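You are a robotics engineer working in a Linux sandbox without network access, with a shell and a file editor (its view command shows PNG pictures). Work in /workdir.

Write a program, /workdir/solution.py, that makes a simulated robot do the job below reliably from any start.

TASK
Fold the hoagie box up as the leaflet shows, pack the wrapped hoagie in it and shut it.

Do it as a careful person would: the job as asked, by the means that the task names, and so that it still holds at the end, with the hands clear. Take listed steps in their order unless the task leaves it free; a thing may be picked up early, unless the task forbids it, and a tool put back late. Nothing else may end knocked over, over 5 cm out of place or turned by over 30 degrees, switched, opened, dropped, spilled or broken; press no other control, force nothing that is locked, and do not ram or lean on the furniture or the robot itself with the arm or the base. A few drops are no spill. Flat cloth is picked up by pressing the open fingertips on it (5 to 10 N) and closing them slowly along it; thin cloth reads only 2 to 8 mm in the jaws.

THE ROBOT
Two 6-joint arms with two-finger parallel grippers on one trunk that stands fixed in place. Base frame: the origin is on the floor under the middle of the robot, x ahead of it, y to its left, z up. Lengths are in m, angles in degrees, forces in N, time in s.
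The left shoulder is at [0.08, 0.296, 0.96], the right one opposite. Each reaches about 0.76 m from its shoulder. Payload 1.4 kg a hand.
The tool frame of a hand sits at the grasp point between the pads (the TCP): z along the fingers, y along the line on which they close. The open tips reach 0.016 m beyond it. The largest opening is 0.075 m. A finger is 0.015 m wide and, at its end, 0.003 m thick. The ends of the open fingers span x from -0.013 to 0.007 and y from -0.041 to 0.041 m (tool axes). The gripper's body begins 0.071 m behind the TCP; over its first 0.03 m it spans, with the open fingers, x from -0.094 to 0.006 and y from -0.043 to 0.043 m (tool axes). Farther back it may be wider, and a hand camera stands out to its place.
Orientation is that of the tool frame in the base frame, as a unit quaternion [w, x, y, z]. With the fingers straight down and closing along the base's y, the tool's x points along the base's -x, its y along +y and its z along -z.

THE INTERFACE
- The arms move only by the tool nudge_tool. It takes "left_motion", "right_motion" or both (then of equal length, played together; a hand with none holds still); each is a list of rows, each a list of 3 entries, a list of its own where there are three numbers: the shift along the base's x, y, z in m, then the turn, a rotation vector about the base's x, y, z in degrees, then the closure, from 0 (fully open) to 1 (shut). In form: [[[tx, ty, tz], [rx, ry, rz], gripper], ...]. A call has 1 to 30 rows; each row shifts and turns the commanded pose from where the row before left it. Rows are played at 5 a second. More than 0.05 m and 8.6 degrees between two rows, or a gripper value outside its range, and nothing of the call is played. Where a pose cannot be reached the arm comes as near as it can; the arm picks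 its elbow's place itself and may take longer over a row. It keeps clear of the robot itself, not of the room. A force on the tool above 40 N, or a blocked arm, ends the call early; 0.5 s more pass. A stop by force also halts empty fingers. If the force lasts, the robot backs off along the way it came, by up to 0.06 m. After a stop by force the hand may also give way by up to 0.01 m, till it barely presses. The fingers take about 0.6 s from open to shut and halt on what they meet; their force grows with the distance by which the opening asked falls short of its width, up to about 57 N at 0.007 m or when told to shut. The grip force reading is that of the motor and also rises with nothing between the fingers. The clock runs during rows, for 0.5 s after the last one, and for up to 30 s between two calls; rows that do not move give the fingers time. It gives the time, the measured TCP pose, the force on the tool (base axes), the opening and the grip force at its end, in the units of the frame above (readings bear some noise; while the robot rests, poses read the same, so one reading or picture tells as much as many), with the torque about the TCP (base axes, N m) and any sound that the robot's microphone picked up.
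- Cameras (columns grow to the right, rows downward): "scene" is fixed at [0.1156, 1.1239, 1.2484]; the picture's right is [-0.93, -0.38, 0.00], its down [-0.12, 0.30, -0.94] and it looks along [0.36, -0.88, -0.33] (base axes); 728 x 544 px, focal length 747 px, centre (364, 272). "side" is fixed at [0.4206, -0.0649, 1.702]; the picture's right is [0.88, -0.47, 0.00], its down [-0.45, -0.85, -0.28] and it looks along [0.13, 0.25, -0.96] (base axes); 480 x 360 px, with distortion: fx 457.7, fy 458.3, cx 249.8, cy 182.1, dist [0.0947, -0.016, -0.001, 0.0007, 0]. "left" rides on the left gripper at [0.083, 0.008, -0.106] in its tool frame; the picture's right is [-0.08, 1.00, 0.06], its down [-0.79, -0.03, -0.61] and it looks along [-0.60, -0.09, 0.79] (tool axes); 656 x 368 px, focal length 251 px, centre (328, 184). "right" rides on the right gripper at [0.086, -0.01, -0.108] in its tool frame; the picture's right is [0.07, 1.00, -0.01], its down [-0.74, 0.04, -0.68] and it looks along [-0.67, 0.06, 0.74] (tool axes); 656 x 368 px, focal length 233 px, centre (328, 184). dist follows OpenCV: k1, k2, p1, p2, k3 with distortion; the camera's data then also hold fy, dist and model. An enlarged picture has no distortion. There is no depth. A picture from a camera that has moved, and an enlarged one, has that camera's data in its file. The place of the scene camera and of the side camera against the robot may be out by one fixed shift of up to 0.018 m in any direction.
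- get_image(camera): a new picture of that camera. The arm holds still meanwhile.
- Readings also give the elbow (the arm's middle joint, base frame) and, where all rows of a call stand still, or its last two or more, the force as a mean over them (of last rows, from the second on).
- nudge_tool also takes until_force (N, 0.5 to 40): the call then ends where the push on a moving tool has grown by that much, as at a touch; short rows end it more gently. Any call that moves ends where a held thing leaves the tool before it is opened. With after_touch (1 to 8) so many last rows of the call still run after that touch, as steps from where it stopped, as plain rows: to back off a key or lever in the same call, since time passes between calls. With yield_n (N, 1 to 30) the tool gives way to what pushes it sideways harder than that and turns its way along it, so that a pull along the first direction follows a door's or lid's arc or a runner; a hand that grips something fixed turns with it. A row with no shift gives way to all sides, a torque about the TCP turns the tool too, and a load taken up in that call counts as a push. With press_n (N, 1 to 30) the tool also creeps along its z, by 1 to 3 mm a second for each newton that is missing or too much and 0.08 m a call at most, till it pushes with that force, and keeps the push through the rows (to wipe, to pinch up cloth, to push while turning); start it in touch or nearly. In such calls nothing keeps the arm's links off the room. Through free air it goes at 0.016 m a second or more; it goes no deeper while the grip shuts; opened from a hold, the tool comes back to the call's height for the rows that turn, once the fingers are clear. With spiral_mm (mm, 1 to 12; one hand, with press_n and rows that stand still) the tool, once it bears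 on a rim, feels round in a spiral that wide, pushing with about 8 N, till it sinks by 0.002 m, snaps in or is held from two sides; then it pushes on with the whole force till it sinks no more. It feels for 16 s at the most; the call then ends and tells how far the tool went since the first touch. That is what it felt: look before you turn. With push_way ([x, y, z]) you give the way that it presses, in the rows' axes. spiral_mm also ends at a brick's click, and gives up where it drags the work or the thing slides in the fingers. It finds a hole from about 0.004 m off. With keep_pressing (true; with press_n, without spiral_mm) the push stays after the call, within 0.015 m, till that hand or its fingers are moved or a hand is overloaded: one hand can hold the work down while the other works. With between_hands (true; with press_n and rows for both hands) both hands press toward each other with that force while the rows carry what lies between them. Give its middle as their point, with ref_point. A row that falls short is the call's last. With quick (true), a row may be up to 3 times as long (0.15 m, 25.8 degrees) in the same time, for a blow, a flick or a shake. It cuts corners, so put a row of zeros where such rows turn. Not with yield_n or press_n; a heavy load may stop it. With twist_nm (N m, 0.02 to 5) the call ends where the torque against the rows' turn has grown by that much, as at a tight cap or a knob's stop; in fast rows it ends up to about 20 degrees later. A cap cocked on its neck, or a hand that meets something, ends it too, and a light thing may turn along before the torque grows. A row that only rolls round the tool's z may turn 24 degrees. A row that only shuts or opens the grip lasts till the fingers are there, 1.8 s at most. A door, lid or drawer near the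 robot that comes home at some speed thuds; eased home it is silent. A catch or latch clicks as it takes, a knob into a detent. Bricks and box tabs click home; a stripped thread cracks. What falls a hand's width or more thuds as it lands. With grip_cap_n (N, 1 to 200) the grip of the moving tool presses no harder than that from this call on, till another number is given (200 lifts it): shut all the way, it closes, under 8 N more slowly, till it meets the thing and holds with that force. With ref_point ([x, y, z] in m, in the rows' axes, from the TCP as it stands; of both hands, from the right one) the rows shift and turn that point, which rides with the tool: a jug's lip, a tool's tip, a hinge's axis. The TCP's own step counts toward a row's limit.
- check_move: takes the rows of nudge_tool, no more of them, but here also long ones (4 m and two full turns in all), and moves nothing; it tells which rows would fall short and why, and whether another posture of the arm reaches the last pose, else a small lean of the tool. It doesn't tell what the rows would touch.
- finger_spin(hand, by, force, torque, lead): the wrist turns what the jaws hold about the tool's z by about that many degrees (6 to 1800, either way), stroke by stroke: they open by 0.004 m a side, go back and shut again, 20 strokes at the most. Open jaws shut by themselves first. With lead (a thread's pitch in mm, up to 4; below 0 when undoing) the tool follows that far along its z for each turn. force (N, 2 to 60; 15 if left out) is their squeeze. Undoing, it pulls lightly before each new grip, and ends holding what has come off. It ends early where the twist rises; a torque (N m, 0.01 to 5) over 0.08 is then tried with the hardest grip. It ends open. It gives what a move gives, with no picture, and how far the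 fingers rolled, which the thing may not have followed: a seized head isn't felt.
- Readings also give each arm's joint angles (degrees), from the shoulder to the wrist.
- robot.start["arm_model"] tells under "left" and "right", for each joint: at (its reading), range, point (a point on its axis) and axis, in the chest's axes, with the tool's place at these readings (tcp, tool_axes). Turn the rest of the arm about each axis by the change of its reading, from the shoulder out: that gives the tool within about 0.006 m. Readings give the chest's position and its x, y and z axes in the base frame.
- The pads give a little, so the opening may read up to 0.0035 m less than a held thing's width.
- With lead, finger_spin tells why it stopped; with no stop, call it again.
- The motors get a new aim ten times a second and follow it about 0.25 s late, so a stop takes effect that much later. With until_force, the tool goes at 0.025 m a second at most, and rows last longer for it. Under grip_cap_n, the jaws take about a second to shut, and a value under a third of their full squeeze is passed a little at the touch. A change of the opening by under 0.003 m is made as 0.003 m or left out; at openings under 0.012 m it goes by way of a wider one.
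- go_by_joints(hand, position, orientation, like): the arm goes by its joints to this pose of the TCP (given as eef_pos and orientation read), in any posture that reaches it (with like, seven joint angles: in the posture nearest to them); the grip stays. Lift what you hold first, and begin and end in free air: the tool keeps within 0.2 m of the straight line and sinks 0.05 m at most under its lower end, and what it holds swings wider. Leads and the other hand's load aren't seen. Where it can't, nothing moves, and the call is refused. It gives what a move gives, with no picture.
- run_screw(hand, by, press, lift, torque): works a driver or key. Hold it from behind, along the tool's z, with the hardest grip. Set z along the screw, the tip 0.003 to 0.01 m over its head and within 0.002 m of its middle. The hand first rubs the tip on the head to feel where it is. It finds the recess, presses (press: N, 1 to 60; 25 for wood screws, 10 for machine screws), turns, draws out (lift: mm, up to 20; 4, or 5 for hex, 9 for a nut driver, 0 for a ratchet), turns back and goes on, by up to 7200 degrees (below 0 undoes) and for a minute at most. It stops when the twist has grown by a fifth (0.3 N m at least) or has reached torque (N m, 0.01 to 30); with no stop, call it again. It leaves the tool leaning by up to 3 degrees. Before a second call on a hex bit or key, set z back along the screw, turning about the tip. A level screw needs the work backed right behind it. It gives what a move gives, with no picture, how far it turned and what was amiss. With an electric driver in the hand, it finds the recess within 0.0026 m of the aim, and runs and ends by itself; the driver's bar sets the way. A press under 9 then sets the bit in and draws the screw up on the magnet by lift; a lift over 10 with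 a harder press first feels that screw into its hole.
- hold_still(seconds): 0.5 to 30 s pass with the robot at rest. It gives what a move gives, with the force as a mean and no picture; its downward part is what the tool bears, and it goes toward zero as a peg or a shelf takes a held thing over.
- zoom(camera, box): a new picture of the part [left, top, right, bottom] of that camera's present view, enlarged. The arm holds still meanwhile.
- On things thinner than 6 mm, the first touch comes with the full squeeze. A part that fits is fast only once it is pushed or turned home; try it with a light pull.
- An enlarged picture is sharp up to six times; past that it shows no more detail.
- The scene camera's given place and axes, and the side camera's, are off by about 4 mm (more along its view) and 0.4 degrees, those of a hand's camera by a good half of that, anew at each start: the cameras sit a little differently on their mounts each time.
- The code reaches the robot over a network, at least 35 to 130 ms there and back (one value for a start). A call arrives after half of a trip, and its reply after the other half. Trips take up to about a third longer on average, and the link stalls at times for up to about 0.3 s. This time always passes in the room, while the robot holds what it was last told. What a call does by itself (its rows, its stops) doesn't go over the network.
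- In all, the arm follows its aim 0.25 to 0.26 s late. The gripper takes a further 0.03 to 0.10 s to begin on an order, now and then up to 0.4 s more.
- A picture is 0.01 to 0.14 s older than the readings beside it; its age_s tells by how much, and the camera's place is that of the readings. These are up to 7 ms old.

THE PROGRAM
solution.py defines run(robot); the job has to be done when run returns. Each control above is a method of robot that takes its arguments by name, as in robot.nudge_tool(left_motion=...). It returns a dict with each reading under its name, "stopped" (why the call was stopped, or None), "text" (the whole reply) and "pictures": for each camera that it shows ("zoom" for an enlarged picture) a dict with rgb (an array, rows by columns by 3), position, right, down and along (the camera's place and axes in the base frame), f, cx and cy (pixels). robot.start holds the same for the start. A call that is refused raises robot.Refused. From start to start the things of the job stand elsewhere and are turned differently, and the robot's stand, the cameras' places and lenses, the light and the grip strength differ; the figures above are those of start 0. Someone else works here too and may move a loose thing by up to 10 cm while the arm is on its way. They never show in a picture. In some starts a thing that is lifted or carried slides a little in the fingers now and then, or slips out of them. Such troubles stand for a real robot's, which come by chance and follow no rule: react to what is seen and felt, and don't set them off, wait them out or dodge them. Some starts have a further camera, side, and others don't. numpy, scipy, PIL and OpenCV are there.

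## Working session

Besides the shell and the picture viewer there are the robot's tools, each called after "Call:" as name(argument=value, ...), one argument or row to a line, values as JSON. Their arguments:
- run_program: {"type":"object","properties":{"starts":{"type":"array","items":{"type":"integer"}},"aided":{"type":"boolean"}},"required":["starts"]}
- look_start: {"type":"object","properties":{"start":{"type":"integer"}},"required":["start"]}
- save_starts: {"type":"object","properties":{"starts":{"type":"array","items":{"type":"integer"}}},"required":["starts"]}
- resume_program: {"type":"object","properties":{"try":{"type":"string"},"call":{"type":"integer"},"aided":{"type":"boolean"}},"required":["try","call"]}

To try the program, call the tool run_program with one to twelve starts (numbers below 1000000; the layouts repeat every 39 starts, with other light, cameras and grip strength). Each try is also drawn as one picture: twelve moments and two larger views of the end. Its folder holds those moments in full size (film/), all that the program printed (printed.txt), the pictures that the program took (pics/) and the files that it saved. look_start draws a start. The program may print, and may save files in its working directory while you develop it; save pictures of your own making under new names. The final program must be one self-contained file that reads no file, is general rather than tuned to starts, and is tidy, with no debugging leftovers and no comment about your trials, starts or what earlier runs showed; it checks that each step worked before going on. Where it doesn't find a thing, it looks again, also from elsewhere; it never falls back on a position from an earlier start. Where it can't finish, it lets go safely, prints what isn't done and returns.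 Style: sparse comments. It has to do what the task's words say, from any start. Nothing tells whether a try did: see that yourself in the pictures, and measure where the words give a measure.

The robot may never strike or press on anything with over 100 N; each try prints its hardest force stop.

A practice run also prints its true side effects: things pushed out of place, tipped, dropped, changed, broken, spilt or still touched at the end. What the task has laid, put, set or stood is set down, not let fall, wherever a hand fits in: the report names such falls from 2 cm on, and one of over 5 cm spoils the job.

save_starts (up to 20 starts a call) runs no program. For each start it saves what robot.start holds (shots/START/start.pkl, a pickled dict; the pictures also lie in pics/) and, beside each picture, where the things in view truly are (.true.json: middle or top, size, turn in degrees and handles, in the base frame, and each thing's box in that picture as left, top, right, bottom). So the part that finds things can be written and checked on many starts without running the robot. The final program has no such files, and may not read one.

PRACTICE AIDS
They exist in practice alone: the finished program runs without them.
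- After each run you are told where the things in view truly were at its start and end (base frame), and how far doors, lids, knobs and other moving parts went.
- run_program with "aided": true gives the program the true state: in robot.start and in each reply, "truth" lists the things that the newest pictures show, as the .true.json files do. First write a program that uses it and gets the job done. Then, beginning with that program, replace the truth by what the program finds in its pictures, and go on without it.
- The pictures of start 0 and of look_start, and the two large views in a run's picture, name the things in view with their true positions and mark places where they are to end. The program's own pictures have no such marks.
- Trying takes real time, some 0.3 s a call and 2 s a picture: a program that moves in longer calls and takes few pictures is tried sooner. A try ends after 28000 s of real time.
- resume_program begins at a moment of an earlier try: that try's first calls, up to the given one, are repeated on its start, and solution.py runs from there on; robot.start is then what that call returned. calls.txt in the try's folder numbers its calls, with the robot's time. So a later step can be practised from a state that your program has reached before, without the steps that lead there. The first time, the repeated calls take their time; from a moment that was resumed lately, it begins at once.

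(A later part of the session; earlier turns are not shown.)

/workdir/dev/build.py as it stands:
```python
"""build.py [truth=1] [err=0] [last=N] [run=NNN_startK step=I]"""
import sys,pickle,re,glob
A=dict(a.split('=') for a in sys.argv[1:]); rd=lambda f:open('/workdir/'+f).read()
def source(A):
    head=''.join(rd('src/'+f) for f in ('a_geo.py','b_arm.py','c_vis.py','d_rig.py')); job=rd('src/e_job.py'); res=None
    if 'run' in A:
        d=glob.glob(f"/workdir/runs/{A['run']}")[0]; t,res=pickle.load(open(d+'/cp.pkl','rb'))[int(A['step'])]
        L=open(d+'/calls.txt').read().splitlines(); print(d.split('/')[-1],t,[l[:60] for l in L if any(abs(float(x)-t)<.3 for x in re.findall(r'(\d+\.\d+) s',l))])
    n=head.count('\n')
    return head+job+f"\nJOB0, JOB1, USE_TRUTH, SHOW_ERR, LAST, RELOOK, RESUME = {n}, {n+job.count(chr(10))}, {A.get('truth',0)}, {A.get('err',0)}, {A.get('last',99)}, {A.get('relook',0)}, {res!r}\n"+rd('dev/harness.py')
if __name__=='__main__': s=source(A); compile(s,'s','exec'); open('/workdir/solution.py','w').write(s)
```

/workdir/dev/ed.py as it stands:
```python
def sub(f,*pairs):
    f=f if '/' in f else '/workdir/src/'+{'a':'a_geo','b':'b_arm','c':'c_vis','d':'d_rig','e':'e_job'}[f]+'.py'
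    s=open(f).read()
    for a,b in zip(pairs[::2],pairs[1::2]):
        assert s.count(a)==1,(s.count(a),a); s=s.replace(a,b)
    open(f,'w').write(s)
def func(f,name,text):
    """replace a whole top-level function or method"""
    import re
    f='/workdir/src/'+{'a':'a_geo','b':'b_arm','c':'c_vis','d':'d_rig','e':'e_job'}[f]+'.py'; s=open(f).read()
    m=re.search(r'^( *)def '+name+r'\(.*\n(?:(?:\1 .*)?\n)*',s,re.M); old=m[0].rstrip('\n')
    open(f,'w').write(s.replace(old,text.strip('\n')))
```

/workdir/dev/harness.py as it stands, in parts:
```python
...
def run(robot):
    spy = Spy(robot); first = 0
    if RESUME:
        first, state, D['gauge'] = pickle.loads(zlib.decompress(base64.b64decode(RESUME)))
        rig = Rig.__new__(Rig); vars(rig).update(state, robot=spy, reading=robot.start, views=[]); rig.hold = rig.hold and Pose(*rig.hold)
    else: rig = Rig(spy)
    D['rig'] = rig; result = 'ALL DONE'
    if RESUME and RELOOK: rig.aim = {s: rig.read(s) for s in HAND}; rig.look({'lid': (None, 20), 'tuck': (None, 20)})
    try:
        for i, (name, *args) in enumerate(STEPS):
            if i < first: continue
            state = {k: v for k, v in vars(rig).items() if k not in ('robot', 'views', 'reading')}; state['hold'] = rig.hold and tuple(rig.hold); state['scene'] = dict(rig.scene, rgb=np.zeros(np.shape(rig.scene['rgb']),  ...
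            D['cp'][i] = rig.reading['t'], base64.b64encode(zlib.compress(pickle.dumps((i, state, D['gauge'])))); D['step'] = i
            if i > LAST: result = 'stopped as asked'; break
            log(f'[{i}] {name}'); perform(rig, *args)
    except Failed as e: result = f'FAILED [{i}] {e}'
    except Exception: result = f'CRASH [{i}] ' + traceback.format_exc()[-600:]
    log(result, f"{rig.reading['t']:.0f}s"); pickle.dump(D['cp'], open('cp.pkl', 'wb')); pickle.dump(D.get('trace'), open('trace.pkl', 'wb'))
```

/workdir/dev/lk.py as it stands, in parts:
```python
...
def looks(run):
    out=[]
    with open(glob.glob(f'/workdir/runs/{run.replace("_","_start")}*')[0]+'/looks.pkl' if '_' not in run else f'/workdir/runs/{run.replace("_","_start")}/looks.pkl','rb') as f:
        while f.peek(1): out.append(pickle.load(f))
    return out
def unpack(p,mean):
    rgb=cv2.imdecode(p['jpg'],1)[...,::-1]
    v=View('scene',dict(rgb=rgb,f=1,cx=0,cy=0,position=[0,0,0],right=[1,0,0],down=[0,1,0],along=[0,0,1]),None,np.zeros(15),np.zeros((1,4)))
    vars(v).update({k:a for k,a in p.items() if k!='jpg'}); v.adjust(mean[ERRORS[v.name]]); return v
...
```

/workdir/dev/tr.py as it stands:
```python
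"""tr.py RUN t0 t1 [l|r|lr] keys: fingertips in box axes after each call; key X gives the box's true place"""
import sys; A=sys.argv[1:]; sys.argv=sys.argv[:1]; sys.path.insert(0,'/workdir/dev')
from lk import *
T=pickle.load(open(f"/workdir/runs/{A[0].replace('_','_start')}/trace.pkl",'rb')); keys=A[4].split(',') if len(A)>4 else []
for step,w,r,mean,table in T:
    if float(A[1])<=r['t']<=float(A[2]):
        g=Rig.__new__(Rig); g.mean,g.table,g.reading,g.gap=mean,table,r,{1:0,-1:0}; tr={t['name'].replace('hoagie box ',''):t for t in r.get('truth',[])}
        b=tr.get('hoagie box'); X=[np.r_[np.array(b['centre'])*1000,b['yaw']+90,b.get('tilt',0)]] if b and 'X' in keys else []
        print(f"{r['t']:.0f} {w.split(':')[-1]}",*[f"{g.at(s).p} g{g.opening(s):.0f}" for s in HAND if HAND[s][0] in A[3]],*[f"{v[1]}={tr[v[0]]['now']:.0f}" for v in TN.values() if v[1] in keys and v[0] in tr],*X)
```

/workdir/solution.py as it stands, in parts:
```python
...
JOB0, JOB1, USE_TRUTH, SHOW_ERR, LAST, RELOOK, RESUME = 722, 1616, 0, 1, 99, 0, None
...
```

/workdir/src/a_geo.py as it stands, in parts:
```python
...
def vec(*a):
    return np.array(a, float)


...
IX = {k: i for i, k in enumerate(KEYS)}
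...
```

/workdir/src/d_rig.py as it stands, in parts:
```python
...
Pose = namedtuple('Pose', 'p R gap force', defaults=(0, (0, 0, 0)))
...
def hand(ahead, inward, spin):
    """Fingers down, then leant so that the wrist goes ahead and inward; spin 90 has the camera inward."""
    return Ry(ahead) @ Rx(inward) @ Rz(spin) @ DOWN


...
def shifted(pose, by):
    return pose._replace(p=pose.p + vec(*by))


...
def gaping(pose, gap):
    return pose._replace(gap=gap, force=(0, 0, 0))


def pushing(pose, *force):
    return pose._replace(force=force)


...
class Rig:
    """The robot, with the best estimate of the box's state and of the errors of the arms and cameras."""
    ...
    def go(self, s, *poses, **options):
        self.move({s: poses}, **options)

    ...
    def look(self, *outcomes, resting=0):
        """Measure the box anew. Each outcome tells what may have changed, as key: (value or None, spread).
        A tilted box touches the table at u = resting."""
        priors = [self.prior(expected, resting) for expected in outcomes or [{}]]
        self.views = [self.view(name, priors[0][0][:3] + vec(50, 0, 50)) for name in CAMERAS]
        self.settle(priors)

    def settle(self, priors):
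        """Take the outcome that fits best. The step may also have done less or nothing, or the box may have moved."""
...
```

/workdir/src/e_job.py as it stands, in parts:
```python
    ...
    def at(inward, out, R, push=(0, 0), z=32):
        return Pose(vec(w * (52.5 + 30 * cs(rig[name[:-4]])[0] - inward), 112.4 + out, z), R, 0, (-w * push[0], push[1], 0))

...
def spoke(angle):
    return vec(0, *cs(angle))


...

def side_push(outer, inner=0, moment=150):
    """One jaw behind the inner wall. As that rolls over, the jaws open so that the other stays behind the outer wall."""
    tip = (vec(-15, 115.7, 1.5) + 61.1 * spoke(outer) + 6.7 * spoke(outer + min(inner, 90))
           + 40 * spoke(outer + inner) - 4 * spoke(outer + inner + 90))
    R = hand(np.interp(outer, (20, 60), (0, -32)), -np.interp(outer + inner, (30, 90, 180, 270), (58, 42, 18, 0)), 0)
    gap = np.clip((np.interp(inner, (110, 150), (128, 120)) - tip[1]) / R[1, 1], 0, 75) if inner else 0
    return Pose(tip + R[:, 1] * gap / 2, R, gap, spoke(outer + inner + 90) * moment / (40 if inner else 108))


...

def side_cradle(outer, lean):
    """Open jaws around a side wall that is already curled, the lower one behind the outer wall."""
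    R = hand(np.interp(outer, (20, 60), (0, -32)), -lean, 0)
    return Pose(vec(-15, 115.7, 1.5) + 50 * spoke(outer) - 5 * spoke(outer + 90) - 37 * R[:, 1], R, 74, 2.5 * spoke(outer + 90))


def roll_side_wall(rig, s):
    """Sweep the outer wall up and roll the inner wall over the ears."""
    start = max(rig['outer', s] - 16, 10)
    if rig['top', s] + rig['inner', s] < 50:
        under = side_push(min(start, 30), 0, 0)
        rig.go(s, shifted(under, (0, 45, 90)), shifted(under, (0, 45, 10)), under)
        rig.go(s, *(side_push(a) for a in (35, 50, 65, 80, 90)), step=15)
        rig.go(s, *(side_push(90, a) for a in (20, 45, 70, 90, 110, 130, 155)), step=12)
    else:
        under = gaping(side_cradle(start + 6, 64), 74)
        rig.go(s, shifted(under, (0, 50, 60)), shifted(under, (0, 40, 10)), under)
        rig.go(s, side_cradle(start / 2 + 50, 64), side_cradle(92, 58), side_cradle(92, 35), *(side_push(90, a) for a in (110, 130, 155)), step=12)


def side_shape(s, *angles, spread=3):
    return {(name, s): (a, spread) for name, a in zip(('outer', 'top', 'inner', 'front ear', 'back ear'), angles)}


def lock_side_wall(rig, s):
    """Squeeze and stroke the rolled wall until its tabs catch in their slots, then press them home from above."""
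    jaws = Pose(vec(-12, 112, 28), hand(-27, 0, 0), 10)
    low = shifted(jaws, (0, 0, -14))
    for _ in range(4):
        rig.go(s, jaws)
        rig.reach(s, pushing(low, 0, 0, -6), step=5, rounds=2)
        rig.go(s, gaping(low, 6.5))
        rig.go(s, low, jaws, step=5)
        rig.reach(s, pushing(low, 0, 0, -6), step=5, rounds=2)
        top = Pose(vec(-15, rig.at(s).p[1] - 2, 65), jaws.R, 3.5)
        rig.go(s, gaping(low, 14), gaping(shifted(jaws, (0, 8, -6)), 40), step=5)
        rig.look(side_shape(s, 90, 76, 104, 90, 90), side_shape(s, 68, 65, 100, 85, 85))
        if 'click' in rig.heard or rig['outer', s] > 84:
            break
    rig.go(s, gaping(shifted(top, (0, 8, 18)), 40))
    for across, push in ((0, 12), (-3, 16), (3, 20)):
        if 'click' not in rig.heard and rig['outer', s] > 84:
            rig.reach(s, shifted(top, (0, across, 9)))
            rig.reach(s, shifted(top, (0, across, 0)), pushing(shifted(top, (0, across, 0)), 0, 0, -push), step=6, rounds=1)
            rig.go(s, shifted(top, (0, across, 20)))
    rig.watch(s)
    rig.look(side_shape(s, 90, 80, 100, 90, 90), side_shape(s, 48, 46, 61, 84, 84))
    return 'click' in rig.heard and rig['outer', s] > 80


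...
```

```bash
cd /workdir && cat > /tmp/p.py <<'EOF'
import sys; sys.path.insert(0,'dev')
from ed import *
func('e','side_push','''
def side_push(outer, inner=0, moment=150, r=40):
    """One jaw behind the inner wall. As that rolls over, the jaws open so that the other stays behind the outer wall."""
    tip = (vec(-15, 115.7, 1.5) + 61.1 * spoke(outer) + 6.7 * spoke(outer + min(inner, 90))
           + r * spoke(outer + inner) - 4 * spoke(outer + inner + 90))
    R = hand(np.interp(outer, (20, 60), (0, -32)), -np.interp(outer + inner, (30, 90, 180, 270), (58, 42, 18, 0)), 0)
    gap = np.clip((np.interp(inner, (110, 150), (128, 120)) - tip[1]) / R[1, 1], 0, 75) if inner else 0
    return Pose(tip + R[:, 1] * gap / 2, R, gap, spoke(outer + inner + 90) * moment / (r if inner else 108))
''')
func('e','side_cradle','''
def side_cradle(outer, lean, gap=74):
    """Open jaws around a side wall that is already curled, the lower one behind the outer wall."""
    R = hand(np.interp(outer, (20, 60), (0, -32)), -lean, 0)
    return Pose(vec(-15, 115.7, 1.5) + 48 * spoke(outer) - 5 * spoke(outer + 90) - R[:, 1] * gap / 2, R, gap, 2.5 * spoke(outer + 90))
''')
sub('e',"""        rig.go(s, side_cradle(start / 2 + 50, 64), side_cradle(92, 58), side_cradle(92, 35), *(side_push(90, a) for a in (110, 130, 155)), step=12)
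""","""        rig.go(s, side_cradle(start / 2 + 50, 64), side_cradle(92, 58), side_cradle(92, 45, 52), side_cradle(92, 28, 42), step=12)
        rig.go(s, *(pushing(side_push(90, a, r=26), 0, 0, -5) for a in (110, 130, 155)), step=5)
""",
"""        top = Pose(vec(-15, rig.at(s).p[1] - 2, 65), jaws.R, 3.5)
        rig.go(s, gaping(low, 14), gaping(shifted(jaws, (0, 8, -6)), 40), step=5)
        rig.look(side_shape(s, 90, 76, 104, 90, 90), side_shape(s, 68, 65, 100, 85, 85))
        if 'click' in rig.heard or rig['outer', s] > 84:
            break
""","""        _, v, z = rig.at(s).p
        rig.go(s, gaping(low, 14), gaping(shifted(jaws, (0, 8, -6)), 40), step=5)
        rig.look(side_shape(s, 90, 77, 102, 90, 90), side_shape(s, 89, 60, 104, 89, 89), side_shape(s, 68, 65, 100, 85, 85))
        if 'click' in rig.heard or z < 17 and rig['outer', s] + rig['top', s] + rig['inner', s] > 262:
            break
    top = Pose(vec(-15, v - 2, 65), jaws.R, 3.5)
""")
sub('dev/harness.py',"    if RESUME and RELOOK: rig.aim","    if RESUME and RELOOK == 2: rig.look(side_shape(1, 48, 46, 61, 84, 84))\n    if RESUME and RELOOK == 1: rig.aim")
EOF
python /tmp/p.py; cat dev/lk.py | head -40; cat dev/ve.py; grep -n -E " (429|430|431)\.[0-9]+ s" runs/091_start68/calls.txt | cut -c1-90
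```

```text
"""lk.py RUN n1 n2.. [cams=012] [w=480] [o=t|e|n]: recorded looks, with the true (green) or estimated (red) outline"""
import sys,glob,pickle; sys.path.insert(0,'/workdir/dev'); ARGS=sys.argv[1:]; sys.argv=sys.argv[:1]
import build; from mont import mont
exec(compile(build.source({}).replace("open('log.txt', 'w')","sys.stdout").split('class Spy')[0],'s','exec'))
def looks(run):
    out=[]
    with open(glob.glob(f'/workdir/runs/{run.replace("_","_start")}*')[0]+'/looks.pkl' if '_' not in run else f'/workdir/runs/{run.replace("_","_start")}/looks.pkl','rb') as f:
        while f.peek(1): out.append(pickle.load(f))
    return out
def unpack(p,mean):
    rgb=cv2.imdecode(p['jpg'],1)[...,::-1]
    v=View('scene',dict(rgb=rgb,f=1,cx=0,cy=0,position=[0,0,0],right=[1,0,0],down=[0,1,0],along=[0,0,1]),None,np.zeros(15),np.zeros((1,4)))
    vars(v).update({k:a for k,a in p.items() if k!='jpg'}); v.adjust(mean[ERRORS[v.name]]); return v
def overlay(v,*states):
    im=np.ascontiguousarray((255*(v.rgb[...,::-1]/255.)**.75).astype(np.uint8))
    for st,c in states:
        if st is not None:
            for p in Edges(v,st[:N_BOX]).pixels: cv2.circle(im,tuple(int(round(a)) for a in p),1,c,-1)
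    return im
if __name__=='__main__':
    O=dict(a.split('=') for a in ARGS if '=' in a); ims=[]; lab=[]; cams=O.get('cams','012')
    for a in ARGS:
        if '=' in a: continue
        if '_' in a: L=looks(a); continue
        r=L[int(a)]
        for c in cams:
            v=unpack(r['views'][int(c)%len(r['views'])],r['mean']); o=O.get('o','n')
            ims.append(overlay(v,*[(r[k],col) for k,col in (('truth',(0,255,0)),('est',(0,0,255))) if k[0] in o and r['kind']=='box'])); lab.append(f"{a} {v.name}")
    mont(ims,'/workdir/view/m.png',int(O.get('cols',len(cams))),int(O.get('w',480)),lab)
"""ve.py RUN.. : errors of the present tracker on recorded looks"""
import sys; A=sys.argv[1:]; sys.argv=sys.argv[:1]; sys.path.insert(0,'/workdir/dev')
import os; os.environ['OMP_NUM_THREADS']=os.environ['OPENBLAS_NUM_THREADS']='1'
from lk import *
import lk, time, collections, multiprocessing as mp
cv2.setNumThreads(1); K=float(os.environ.get('K',1.5)); F=[]; _fit=lk.fit
def spy(*a): F.append(_fit(*a)); return F[-1]
lk.fit=spy
def one(run):
    run,*only=run.split(':'); out=[]
    for i,r in enumerate(looks(run)):
        if r['kind']!='box' or r['truth'] is None or only and str(i) not in only: continue
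        rig=Rig.__new__(Rig); rig.views=[unpack(p,r['mean']) for p in r['views']]; rig.mean=r['before'].copy(); rig.flat=r['flat']; rig.table=r['table']; F.clear()
        try: rig.settle(r.get('priors') or [(r['mean'],r['cov'])]); o=''
        except Failed: o='LOST '
        e=rig.mean[:N_BOX]-r['truth']; e[r.get('unknown',[])]=0; ag=min(F,key=lambda f:abs(f.mean-rig.mean)[:N_BOX].sum())
        o+=' '.join(f'{n}{t:.0f}{v:+.0f}' for n,v,t,lim in zip(SHORT,e,r['truth'],[2.5,2.5,2.5,1.5,2,1.5]+[4]*4+[7]*12) if abs(v)>lim*K)
        if o or len(F)>5: out.append(f"{run}#{i} {r['where'].split(':')[0]} {ag[3]:.2f}/{ag[4]:.2f}/{len(F)} {o}")
    return out
A=[d.split('/')[-2].replace('_start','_') for a in A if '_' not in a for d in sorted(glob.glob(f'/workdir/runs/{a}*/looks.pkl'))]+[a for a in A if '_' in a]
t0=time.time()
for o in mp.Pool(2).imap(one,A): print(*o,sep='\n',end='\n'*bool(o))
print(int(time.time()-t0),'s')
334:334 429.6 s nudge_tool
335:335 429.7 s get_image
336:336 429.8 s get_image
337:337 429.9 s zoom
```

```bash
cd /workdir && cat > /tmp/s.py <<'EOF'
import sys,glob; A=sys.argv[1:]; sys.argv=sys.argv[:1]; sys.path.insert(0,'/workdir/dev')
import os; os.environ['OMP_NUM_THREADS']=os.environ['OPENBLAS_NUM_THREADS']='1'
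from lk import *
import multiprocessing as mp
cv2.setNumThreads(1)
def one(run):
    out=[]
    for i,r in enumerate(looks(run)):
        if r['kind']!='box' or not r['where'].endswith(':539') or len(out)>7: continue
        s=1 if r['step']==8 else -1
        rig=Rig.__new__(Rig); rig.views=[unpack(p,r['mean']) for p in r['views']]; rig.mean=r['before'].copy(); rig.flat=False; rig.table=r['table']
        pri=[]
        for a in ((90,77,102,90,90),(89,60,104,89,89),(68,65,100,85,85)):
            m=r['mean'].copy()
            for k,(v,_) in side_shape(s,*a).items(): m[IX[k]]=v
            pri.append((m,r['cov']))
        rig.settle(pri); ix=[IX[k,s] for k in('outer','top','inner')]
        out.append(f"{r['truth'][ix].sum():.0f}:{rig.mean[ix].sum():.0f}({rig.mean[ix[0]]:.0f})")
    return run+' '+' '.join(out)
A=[d.split('/')[-2].replace('_start','_') for a in A for d in sorted(glob.glob(f'/workdir/runs/{a}*/looks.pkl'))]
for o in mp.Pool(2).imap(one,A): print(o)
EOF
python /tmp/s.py 090 091
```

```text
090_0 269:270(90) 269:270(91)
090_12 269:272(91) 269:269(90)
090_18 269:269(91) 269:269(90)
090_23 269:244(75) 269:246(75) 269:260(83) 269:269(90)
090_26 269:271(91) 269:269(91)
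090_30 269:270(91) 269:267(89)
091_47 269:267(91) 269:266(91)
091_51 269:270(91) 269:270(90)
091_54 269:272(91) 269:268(91)
091_57 269:270(91) 269:264(88)
091_61 269:266(90) 269:270(91)
091_68 251:263(90) 254:263(88) 255:253(81) 255:254(82) 253:257(84) 253:245(76) 254:251(81) 254:251(82)
091_69 269:270(91) 269:270(91)
091_77 269:270(90) 269:266(88)
```

```bash
cd /workdir && cat > /tmp/p.py <<'EOF'
import sys; sys.path.insert(0,'dev')
from ed import *
sub('e',"""side_shape(s, 90, 77, 102, 90, 90), side_shape(s, 89, 60, 104, 89, 89), side_shape(s, 68""","side_shape(s, 90, 77, 102, 90, 90), side_shape(s, 68",
"z < 17 and rig['outer', s] + rig['top', s] + rig['inner', s] > 262:","z < 17 and rig['outer', s] > 84:",
"if 'click' not in rig.heard and rig['outer', s] > 84:","if 'click' not in rig.heard:")
EOF
python /tmp/p.py; Q=1 timeout 550 python dev/dry2.py 8 2>&1 | tail; python dev/build.py truth=0 err=1 run=091_start68 step=8 relook=2 last=8
```

```text
8 time 488
091_start68 349.8 ['279 349.8 s nudge_tool', '280 349.8 s get_image', '281 349.9 s get_image']
```

Call:
resume_program(
  try="091_start68",
  call=334,
  aided=true,
)

```text
start 68: the program ran to its end; ended at 463 s after 27 calls; force stops 0; side effects: hoagie box front is still touched; picture: runs/092_start68/film.png
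truly, at the start (base frame, m): hoagie box middle [0.303, 0.204, 0.745], turned -89.0 degrees; wrapped hoagie middle [0.553, -0.054, 0.766], turned 15.0 degrees; hoagie box inside top [0.307, 0.204, 0.746], turned -89.0 degrees; hoagie box left outer wall middle [0.3, 0.35, 0.745], turned to -0.0 degrees (shut 90.0, open 0.0); hoagie box left front ear middle [0.219, 0.337, 0.745], turned to -0.0 degrees (shut 90.0, open 0.0); hoagie box front wall middle [0.221, 0.202, 0.745], turned to -0.0 degrees (shut 90.0, open 0.0); hoagie box left wall top middle [0.299, 0.384, 0.745], turned to 0.0 degrees (shut 90.0, open 0.0); hoagie box left back ear middle [0.382, 0.341, 0.745], turned to 0.0 degrees (shut 90.0, open 0.0); hoagie box back wall middle [0.387, 0.206, 0.745], turned to -0.0 degrees (shut 90.0, open 0.0); hoagie box left inner wall middle [0.299, 0.417, 0.745], turned to 0.0 degrees (shut 90.0, open 0.0); hoagie box left lid wing middle [0.465, 0.334, 0.745], turned to 0.0 degrees (shut 90.0, open 0.0); hoagie box lid middle [0.468, 0.207, 0.745], turned to -0.0 degrees (shut 90.0, open 0.0); hoagie box right front ear middle [0.225, 0.066, 0.745], turned to -0.0 degrees (shut 90.0, open 0.0); hoagie box right outer wall middle [0.307, 0.057, 0.745], turned to 0.0 degrees (shut 90.0, open 0.0); hoagie box right back ear middle [0.388, 0.07, 0.745], turned to 0.0 degrees (shut 90.0, open 0.0); hoagie box right wall top middle [0.308, 0.023, 0.745], turned to 0.0 degrees (shut 90.0, open 0.0)
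truly, at the end (base frame, m): hoagie box middle [0.403, 0.0, 0.745], turned -89.0 degrees; wrapped hoagie middle [0.625, -0.189, 0.766], turned 9.0 degrees; hoagie box inside top [0.407, 0.0, 0.747], turned -89.0 degrees; hoagie box front wall middle [0.35, -0.001, 0.775], turned to 87.5 degrees (shut 90.0, open 0.0); hoagie box right front ear middle [0.374, -0.116, 0.775], turned to 82.7 degrees (shut 90.0, open 0.0); hoagie box right back ear middle [0.435, -0.116, 0.775], turned to 82.2 degrees (shut 90.0, open 0.0); hoagie box back wall middle [0.457, 0.0, 0.776], turned to 87.8 degrees (shut 90.0, open 0.0); hoagie box right outer wall middle [0.405, -0.147, 0.745], turned to 0.7 degrees (shut 90.0, open 0.0); hoagie box left lid wing middle [0.468, 0.127, 0.856], turned to 3.3 degrees (shut 90.0, open 0.0); hoagie box left wall top middle [0.402, 0.112, 0.807], turned to 80.4 degrees (shut 90.0, open 0.0); hoagie box lid middle [0.47, 0.0, 0.855], turned to -11.6 degrees (shut 90.0, open 0.0); hoagie box left outer wall middle [0.402, 0.116, 0.776], turned to 89.6 degrees (shut 90.0, open 0.0); hoagie box left front ear middle [0.371, 0.112, 0.775], turned to 89.4 degrees (shut 90.0, open 0.0); hoagie box left inner wall middle [0.402, 0.109, 0.777], turned to 98.8 degrees (shut 90.0, open 0.0); hoagie box right wall top middle [0.405, -0.181, 0.746], turned to 0.1 degrees (shut 90.0, open 0.0); hoagie box left back ear middle [0.433, 0.113, 0.775], turned to 89.4 degrees (shut 90.0, open 0.0)
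truly, parts that move: hoagie box left outer wall turns from 90 (shut) to 0 (open) degrees: -0 at the start, -7.9 to 90.4 on the way, 89.6 at the end; hoagie box left front ear turns from 90 (shut) to 0 (open) degrees: -0 at the start, -0 to 151.8 on the way, 89.4 at the end; hoagie box front wall turns from 90 (shut) to 0 (open) degrees: -0 at the start, -5.7 to 106.9 on the way, 87.5 at the end; hoagie box left wall top turns from 90 (shut) to 0 (open) degrees: 0 at the start, -0.3 to 87.4 on the way, 80.4 at the end; hoagie box left back ear turns from 90 (shut) to 0 (open) degrees: 0 at the start, -76.9 to 138.3 on the way, 89.4 at the end; hoagie box back wall turns from 90 (shut) to 0 (open) degrees: -0 at the start, -0.3 to 160.6 on the way, 87.8 at the end; hoagie box left inner wall turns from 90 (shut) to 0 (open) degrees: 0 at the start, 0 to 109.5 on the way, 98.8 at the end; hoagie box left lid wing turns from 90 (shut) to 0 (open) degrees: 0 at the start, -12.6 to 50.7 on the way, 3.3 at the end
```

```bash
cd /workdir && cat runs/092_start68/log.txt | cut -c1-150; python dev/tr.py 092_68 384 480 l lo,lt,li,lbe,lfe,B,F | cut -c1-200; for d in runs/091_*; do echo "== $d"; sed -n '/^\[13\]/,$p' $d/log.txt | cut -c1-120 | grep -v -E '^\[|STOP|ALL' | sed 's/look_at_lid:[0-9]*//' | tr '\n' ' '; echo; done
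```

```text
  #0 430s  x=400 F=88 B=87 L=-12 lfe=84 lbe=84 lw=3 lo=46 lt=43 li=64 rfe=83 rbe=82 ri=-3
[8] folding the left side wall
  #1 451s lock_side_wall:540 lfe=90 lbe=90 lo=90 lt=74 li=105
    HEARD lock_side_wall:548 click, click
  #2 462s lock_side_wall:551 lt=80 li=99
stopped as asked 462s
433 519 [-17 140 58] g74 F=88 B=87 lfe=84 lbe=83 lo=46 lt=43 li=64
436 520 [-16 94 60] g42 F=88 B=86 lfe=90 lbe=90 lo=90 lt=43 li=64
439 521 [-23 108 31] g26 F=88 B=86 lfe=89 lbe=89 lo=89 lt=67 li=98
441 533 [-12 109 31] g13 F=87 B=86 lfe=90 lbe=90 lo=90 lt=70 li=109
443 534 [-14 110 10] g10 F=87 B=86 lfe=90 lbe=90 lo=90 lt=75 li=105
444 534 [-14 110 10] g10 F=87 B=86 lfe=90 lbe=90 lo=90 lt=75 li=105
445 535 [-13 109 11] g9 F=87 B=86 lfe=90 lbe=90 lo=90 lt=74 li=106
446 536 [-12 109 19] g10 F=87 B=86 lfe=90 lbe=90 lo=90 lt=73 li=107
448 537 [-14 110 9] g10 F=87 B=86 lfe=90 lbe=90 lo=90 lt=75 li=106
449 537 [-14 110 10] g10 F=87 B=86 lfe=90 lbe=90 lo=90 lt=75 li=106
451 539 [-7 116 20] g40 F=87 B=86 lfe=90 lbe=90 lo=90 lt=74 li=105
454 544 [-11 116 79] g40 F=87 B=86 lfe=90 lbe=90 lo=90 lt=74 li=105
455 547 [-12 108 74] g4 F=87 B=86 lfe=90 lbe=90 lo=90 lt=74 li=105
456 547 [-13 107 74] g4 F=87 B=86 lfe=90 lbe=90 lo=90 lt=74 li=105
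456 547 [-15 108 72] g4 F=87 B=86 lfe=90 lbe=90 lo=90 lt=74 li=105
459 548 [-16 107 66] g4 F=87 B=88 lfe=89 lbe=89 lo=90 lt=80 li=99
461 549 [-10 107 81] g4 F=88 B=88 lfe=89 lbe=89 lo=90 lt=80 li=99
462 550 [-20 200 129] g0 F=88 B=88 lfe=89 lbe=89 lo=90 lt=80 li=99
== runs/091_start47
  #63 638s  L=22 T=94   #64 645s  T=114   #65 657s  x=404 L=73 T=121 ERR L-6   #66 685s  x=399 L=92 T=89 ERR L-8 T+19   #67 710s   ERR L-4 
== runs/091_start51
  #65 622s  L=23 T=94   #66 628s  T=113   #67 639s  L=75 T=116 ERR T-7   #68 667s  x=372 L=92 T=89 ERR L-7 T+19   #69 692s   ERR y-3 
== runs/091_start54
  #68 683s  L=21 T=96   #69 690s  T=115 ERR T-5   #70 705s  x=426 L=74 T=123 ERR L-7   #71 733s  x=415 yaw=8 L=92 T=89 ERR L-7 T+13   #72 758s   ERR L-4 
== runs/091_start57
  #64 620s  L=19 T=98   #65 626s  T=122   #66 640s  L=75 T=116 ERR L-6 T+10   #67 667s  x=410 yaw=10 L=88 T=89 ERR x+5 y-5   #68 692s  L=91 
== runs/091_start61
  #63 659s  L=21 T=98   #64 667s  T=116   #65 679s  L=71 lw=96 ERR y-3 T-10   #66 708s  x=401 y=-8 yaw=3 L=92 T=89 ERR L-8   #67 732s   ERR L-5 
== runs/091_start68

== runs/091_start69
  #63 646s  x=395 L=24 T=97   #64 654s  T=112   #65 668s  x=387 yaw=7 L=73 T=122 ERR T+25   #66 696s  x=383 L=92 T=89 ERR L-7   #67 722s   ERR L-5 
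== runs/091_start77
  #65 625s  L=21 T=94   #66 632s  y=-2 T=116   #67 645s  L=73 T=110   #68 672s  x=392 L=92 T=89 ERR L-8   #69 697s   ERR L-5 
```

```bash
cd /workdir && python dev/build.py truth=0 err=1
```

```text
(no output)
```

Call:
run_program(
  starts=[79,81,83,84,85,87,88,89,91,92,94,95],
  aided=true,
)

```text
start 79: the program ran to its end; ended at 679 s after 528 calls; force stops 0; side effects: none; picture: runs/093_start79/film.png
truly, at the start (base frame, m): hoagie box middle [0.384, 0.119, 0.741], turned -91.0 degrees; wrapped hoagie middle [0.555, -0.118, 0.762], turned -33.0 degrees; hoagie box inside top [0.388, 0.119, 0.743], turned -91.0 degrees; hoagie box front wall middle [0.301, 0.12, 0.741], turned to -0.0 degrees (shut 90.0, open 0.0); hoagie box left front ear middle [0.305, 0.255, 0.741], turned to -0.0 degrees (shut 90.0, open 0.0); hoagie box left outer wall middle [0.386, 0.265, 0.741], turned to -0.0 degrees (shut 90.0, open 0.0); hoagie box left wall top middle [0.387, 0.299, 0.741], turned to 0.0 degrees (shut 90.0, open 0.0); hoagie box right front ear middle [0.301, -0.015, 0.741], turned to -0.0 degrees (shut 90.0, open 0.0); hoagie box back wall middle [0.467, 0.118, 0.741], turned to -0.0 degrees (shut 90.0, open 0.0); hoagie box left inner wall middle [0.387, 0.332, 0.741], turned to 0.0 degrees (shut 90.0, open 0.0); hoagie box left back ear middle [0.468, 0.253, 0.741], turned to 0.0 degrees (shut 90.0, open 0.0); hoagie box right outer wall middle [0.382, -0.028, 0.741], turned to 0.0 degrees (shut 90.0, open 0.0); hoagie box right wall top middle [0.381, -0.062, 0.741], turned to 0.0 degrees (shut 90.0, open 0.0); hoagie box right back ear middle [0.464, -0.018, 0.741], turned to 0.0 degrees (shut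 90.0, open 0.0); hoagie box lid middle [0.549, 0.116, 0.741], turned to -0.0 degrees (shut 90.0, open 0.0); hoagie box left lid wing middle [0.551, 0.243, 0.741], turned to 0.0 degrees (shut 90.0, open 0.0)
truly, at the end (base frame, m): hoagie box middle [0.387, 0.009, 0.741], turned -88.0 degrees; wrapped hoagie middle [0.386, 0.003, 0.765], turned 90.0 degrees; hoagie box inside top [0.391, 0.009, 0.743], turned -88.0 degrees; hoagie box right wall top middle [0.39, -0.104, 0.803], turned to 80.8 degrees (shut 90.0, open 0.0); hoagie box left wall top middle [0.383, 0.122, 0.803], turned to 80.5 degrees (shut 90.0, open 0.0); hoagie box right outer wall middle [0.39, -0.107, 0.772], turned to 89.6 degrees (shut 90.0, open 0.0); hoagie box right front ear middle [0.361, -0.105, 0.77], turned to 89.5 degrees (shut 90.0, open 0.0); hoagie box right inner wall middle [0.39, -0.1, 0.773], turned to 98.5 degrees (shut 90.0, open 0.0); hoagie box left outer wall middle [0.383, 0.125, 0.772], turned to 89.6 degrees (shut 90.0, open 0.0); hoagie box right lid wing middle [0.391, -0.093, 0.778], turned to 95.2 degrees (shut 90.0, open 0.0); hoagie box left front ear middle [0.354, 0.121, 0.77], turned to 89.5 degrees (shut 90.0, open 0.0); hoagie box left inner wall middle [0.383, 0.118, 0.773], turned to 98.7 degrees (shut 90.0, open 0.0); hoagie box left lid wing middle [0.385, 0.112, 0.778], turned to 94.8 degrees (shut 90.0, open 0.0); hoagie box right back ear middle [0.419, -0.103, 0.77], turned to 89.5 degrees (shut 90.0, open 0.0); hoagie box left back ear middle [0.412, 0.122, 0.77], turned to 89.5 degrees (shut 90.0, open 0.0); hoagie box lid middle [0.387, 0.009, 0.8], turned to 91.5 degrees (shut 90.0, open 0.0)
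truly, parts that move: hoagie box front wall turns from 90 (shut) to 0 (open) degrees: -0 at the start, -6.7 to 108.3 on the way, 89.3 at the end; hoagie box left front ear turns from 90 (shut) to 0 (open) degrees: -0 at the start, -0 to 150.4 on the way, 89.5 at the end; hoagie box left outer wall turns from 90 (shut) to 0 (open) degrees: -0 at the start, -7.4 to 90.2 on the way, 89.6 at the end; hoagie box left wall top turns from 90 (shut) to 0 (open) degrees: 0 at the start, -2.5 to 98 on the way, 80.5 at the end; hoagie box right front ear turns from 90 (shut) to 0 (open) degrees: -0 at the start, -0 to 152 on the way, 89.5 at the end; hoagie box back wall turns from 90 (shut) to 0 (open) degrees: -0 at the start, -1.1 to 160.7 on the way, 91.1 at the end; hoagie box left inner wall turns from 90 (shut) to 0 (open) degrees: 0 at the start, 0 to 109.8 on the way, 98.7 at the end; hoagie box left back ear turns from 90 (shut) to 0 (open) degrees: 0 at the start, -77.1 to 146.6 on the way, 89.5 at the end

start 81: the program ran to its end; ended at 753 s after 587 calls; force stops 0; side effects: box hoagie broken; picture: runs/093_start81/film.png
truly, at the start (base frame, m): hoagie box middle [0.407, 0.117, 0.746], turned -108.0 degrees; wrapped hoagie middle [0.565, -0.128, 0.767], turned 49.0 degrees; hoagie box inside top [0.411, 0.116, 0.748], turned -108.0 degrees; hoagie box left front ear middle [0.371, 0.271, 0.746], turned to -0.0 degrees (shut 90.0, open 0.0); hoagie box front wall middle [0.328, 0.142, 0.746], turned to -0.0 degrees (shut 90.0, open 0.0); hoagie box left outer wall middle [0.452, 0.256, 0.746], turned to -0.0 degrees (shut 90.0, open 0.0); hoagie box left wall top middle [0.462, 0.289, 0.746], turned to 0.0 degrees (shut 90.0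, open 0.0); hoagie box left inner wall middle [0.472, 0.32, 0.746], turned to 0.0 degrees (shut 90.0, open 0.0); hoagie box left back ear middle [0.526, 0.221, 0.746], turned to 0.0 degrees (shut 90.0, open 0.0); hoagie box back wall middle [0.486, 0.091, 0.746], turned to -0.0 degrees (shut 90.0, open 0.0); hoagie box right front ear middle [0.288, 0.013, 0.746], turned to -0.0 degrees (shut 90.0, open 0.0); hoagie box right outer wall middle [0.362, -0.023, 0.746], turned to 0.0 degrees (shut 90.0, open 0.0); hoagie box right wall top middle [0.352, -0.055, 0.746], turned to 0.0 degrees (shut 90.0, open 0.0); hoagie box left lid wing middle [0.602, 0.187, 0.746], turned to 0.0 degrees (shut 90.0, open 0.0); hoagie box right back ear middle [0.443, -0.037, 0.746], turned to 0.0 degrees (shut 90.0, open 0.0); hoagie box lid middle [0.564, 0.067, 0.746], turned to -0.0 degrees (shut 90.0, open 0.0)
truly, at the end (base frame, m): hoagie box middle [0.393, 0.013, 0.746], turned -87.0 degrees; wrapped hoagie middle [0.398, 0.014, 0.77], turned 91.0 degrees; hoagie box inside top [0.397, 0.013, 0.748], turned -87.0 degrees; hoagie box right wall top middle [0.4, -0.099, 0.808], turned to 80.5 degrees (shut 90.0, open 0.0); hoagie box left wall top middle [0.386, 0.126, 0.808], turned to 81.9 degrees (shut 90.0, open 0.0); hoagie box right outer wall middle [0.4, -0.103, 0.777], turned to 89.6 degrees (shut 90.0, open 0.0); hoagie box right front ear middle [0.37, -0.101, 0.776], turned to 89.5 degrees (shut 90.0, open 0.0); hoagie box right inner wall middle [0.399, -0.096, 0.778], turned to 98.7 degrees (shut 90.0, open 0.0); hoagie box left front ear middle [0.356, 0.124, 0.776], turned to 89.5 degrees (shut 90.0, open 0.0); hoagie box left outer wall middle [0.386, 0.129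, 0.777], turned to 89.6 degrees (shut 90.0, open 0.0); hoagie box right lid wing middle [0.4, -0.089, 0.783], turned to 96.2 degrees (shut 90.0, open 0.0); hoagie box left inner wall middle [0.386, 0.122, 0.778], turned to 97.4 degrees (shut 90.0, open 0.0); hoagie box left lid wing middle [0.388, 0.114, 0.783], turned to 99.0 degrees (shut 90.0, open 0.0); hoagie box right back ear middle [0.428, -0.098, 0.775], turned to 89.5 degrees (shut 90.0, open 0.0); hoagie box left back ear middle [0.415, 0.127, 0.775], turned to 89.5 degrees (shut 90.0, open 0.0); hoagie box lid middle [0.393, 0.013, 0.805], turned to 91.5 degrees (shut 90.0, open 0.0)
truly, parts that move: hoagie box left front ear turns from 90 (shut) to 0 (open) degrees: -0 at the start, -0 to 148 on the way, 89.5 at the end; hoagie box front wall turns from 90 (shut) to 0 (open) degrees: -0 at the start, -5.7 to 108.4 on the way, 89.3 at the end; hoagie box left outer wall turns from 90 (shut) to 0 (open) degrees: -0 at the start, -5.5 to 90.4 on the way, 89.6 at the end; hoagie box left wall top turns from 90 (shut) to 0 (open) degrees: 0 at the start, -1.1 to 85.9 on the way, 81.9 at the end; hoagie box left inner wall turns from 90 (shut) to 0 (open) degrees: 0 at the start, 0 to 109 on the way, 97.4 at the end; hoagie box left back ear turns from 90 (shut) to 0 (open) degrees: 0 at the start, -77.5 to 141.1 on the way, 89.5 at the end; hoagie box back wall turns from 90 (shut) to 0 (open) degrees: -0 at the start, -0.5 to 160.8 on the way, 91.1 at the end; hoagie box right front ear turns from 90 (shut) to 0 (open) degrees: -0 at the start, -0 to 148.2 on the way, 89.5 at the end

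start 83: the program ran to its end; ended at 671 s after 535 calls; force stops 0; side effects: none; picture: runs/093_start83/film.png
truly, at the start (base frame, m): hoagie box middle [0.408, 0.059, 0.733], turned -77.0 degrees; wrapped hoagie middle [0.61, -0.22, 0.754], turned -4.0 degrees; hoagie box inside top [0.412, 0.06, 0.734], turned -77.0 degrees; hoagie box left front ear middle [0.297, 0.172, 0.733], turned to -0.0 degrees (shut 90.0, open 0.0); hoagie box left outer wall middle [0.374, 0.201, 0.733], turned to -0.0 degrees (shut 90.0, open 0.0); hoagie box front wall middle [0.327, 0.04, 0.733], turned to -0.0 degrees (shut 90.0, open 0.0); hoagie box left wall top middle [0.366, 0.234, 0.733], turned to 0.0 degrees (shut 90.0, open 0.0); hoagie box left inner wall middle [0.359, 0.267, 0.733], turned to 0.0 degrees (shut 90.0, open 0.0); hoagie box left back ear middle [0.456, 0.209, 0.733], turned to 0.0 degrees (shut 90.0, open 0.0); hoagie box back wall middle [0.489, 0.078, 0.733], turned to -0.0 degrees (shut 90.0, open 0.0); hoagie box right front ear middle [0.359, -0.092, 0.733], turned to -0.0 degrees (shut 90.0, open 0.0); hoagie box left lid wing middle [0.539, 0.22, 0.733], turned to 0.0 degrees (shut 90.0, open 0.0); hoagie box right outer wall middle [0.441, -0.084, 0.733], turned to 0.0 degrees (shut 90.0, open 0.0); hoagie box lid middle [0.568, 0.096, 0.733], turned to -0.0 degrees (shut 90.0, open 0.0); hoagie box right back ear middle [0.518, -0.054, 0.733], turned to 0.0 degrees (shut 90.0, open 0.0); hoagie box right wall top middle [0.449, -0.117, 0.733], turned to 0.0 degrees (shut 90.0, open 0.0)
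truly, at the end (base frame, m): hoagie box middle [0.365, 0.01, 0.733], turned -87.0 degrees; wrapped hoagie middle [0.365, 0.007, 0.757], turned 92.0 degrees; hoagie box inside top [0.369, 0.01, 0.734], turned -87.0 degrees; hoagie box right wall top middle [0.37, -0.103, 0.794], turned to 80.6 degrees (shut 90.0, open 0.0); hoagie box left wall top middle [0.36, 0.122, 0.794], turned to 80.5 degrees (shut 90.0, open 0.0); hoagie box right outer wall middle [0.37, -0.106, 0.764], turned to 89.6 degrees (shut 90.0, open 0.0); hoagie box left outer wall middle [0.359, 0.126, 0.764], turned to 89.6 degrees (shut 90.0, open 0.0); hoagie box right inner wall middle [0.37, -0.099, 0.765], turned to 98.6 degrees (shut 90.0, open 0.0); hoagie box right front ear middle [0.34, -0.104, 0.762], turned to 89.5 degrees (shut 90.0, open 0.0); hoagie box left inner wall middle [0.36, 0.119, 0.765], turned to 98.8 degrees (shut 90.0, open 0.0); hoagie box right lid wing middle [0.371, -0.092, 0.769], turned to 96.1 degrees (shut 90.0, open 0.0); hoagie box left lid wing middle [0.361, 0.112, 0.769], turned to 94.3 degrees (shut 90.0, open 0.0); hoagie box left front ear middle [0.33, 0.121, 0.762], turned to 89.5 degrees (shut 90.0, open 0.0); hoagie box right back ear middle [0.399, -0.101, 0.761], turned to 89.5 degrees (shut 90.0, open 0.0); hoagie box left back ear middle [0.388, 0.124, 0.761], turned to 89.5 degrees (shut 90.0, open 0.0); hoagie box lid middle [0.365, 0.01, 0.791], turned to 91.5 degrees (shut 90.0, open 0.0)
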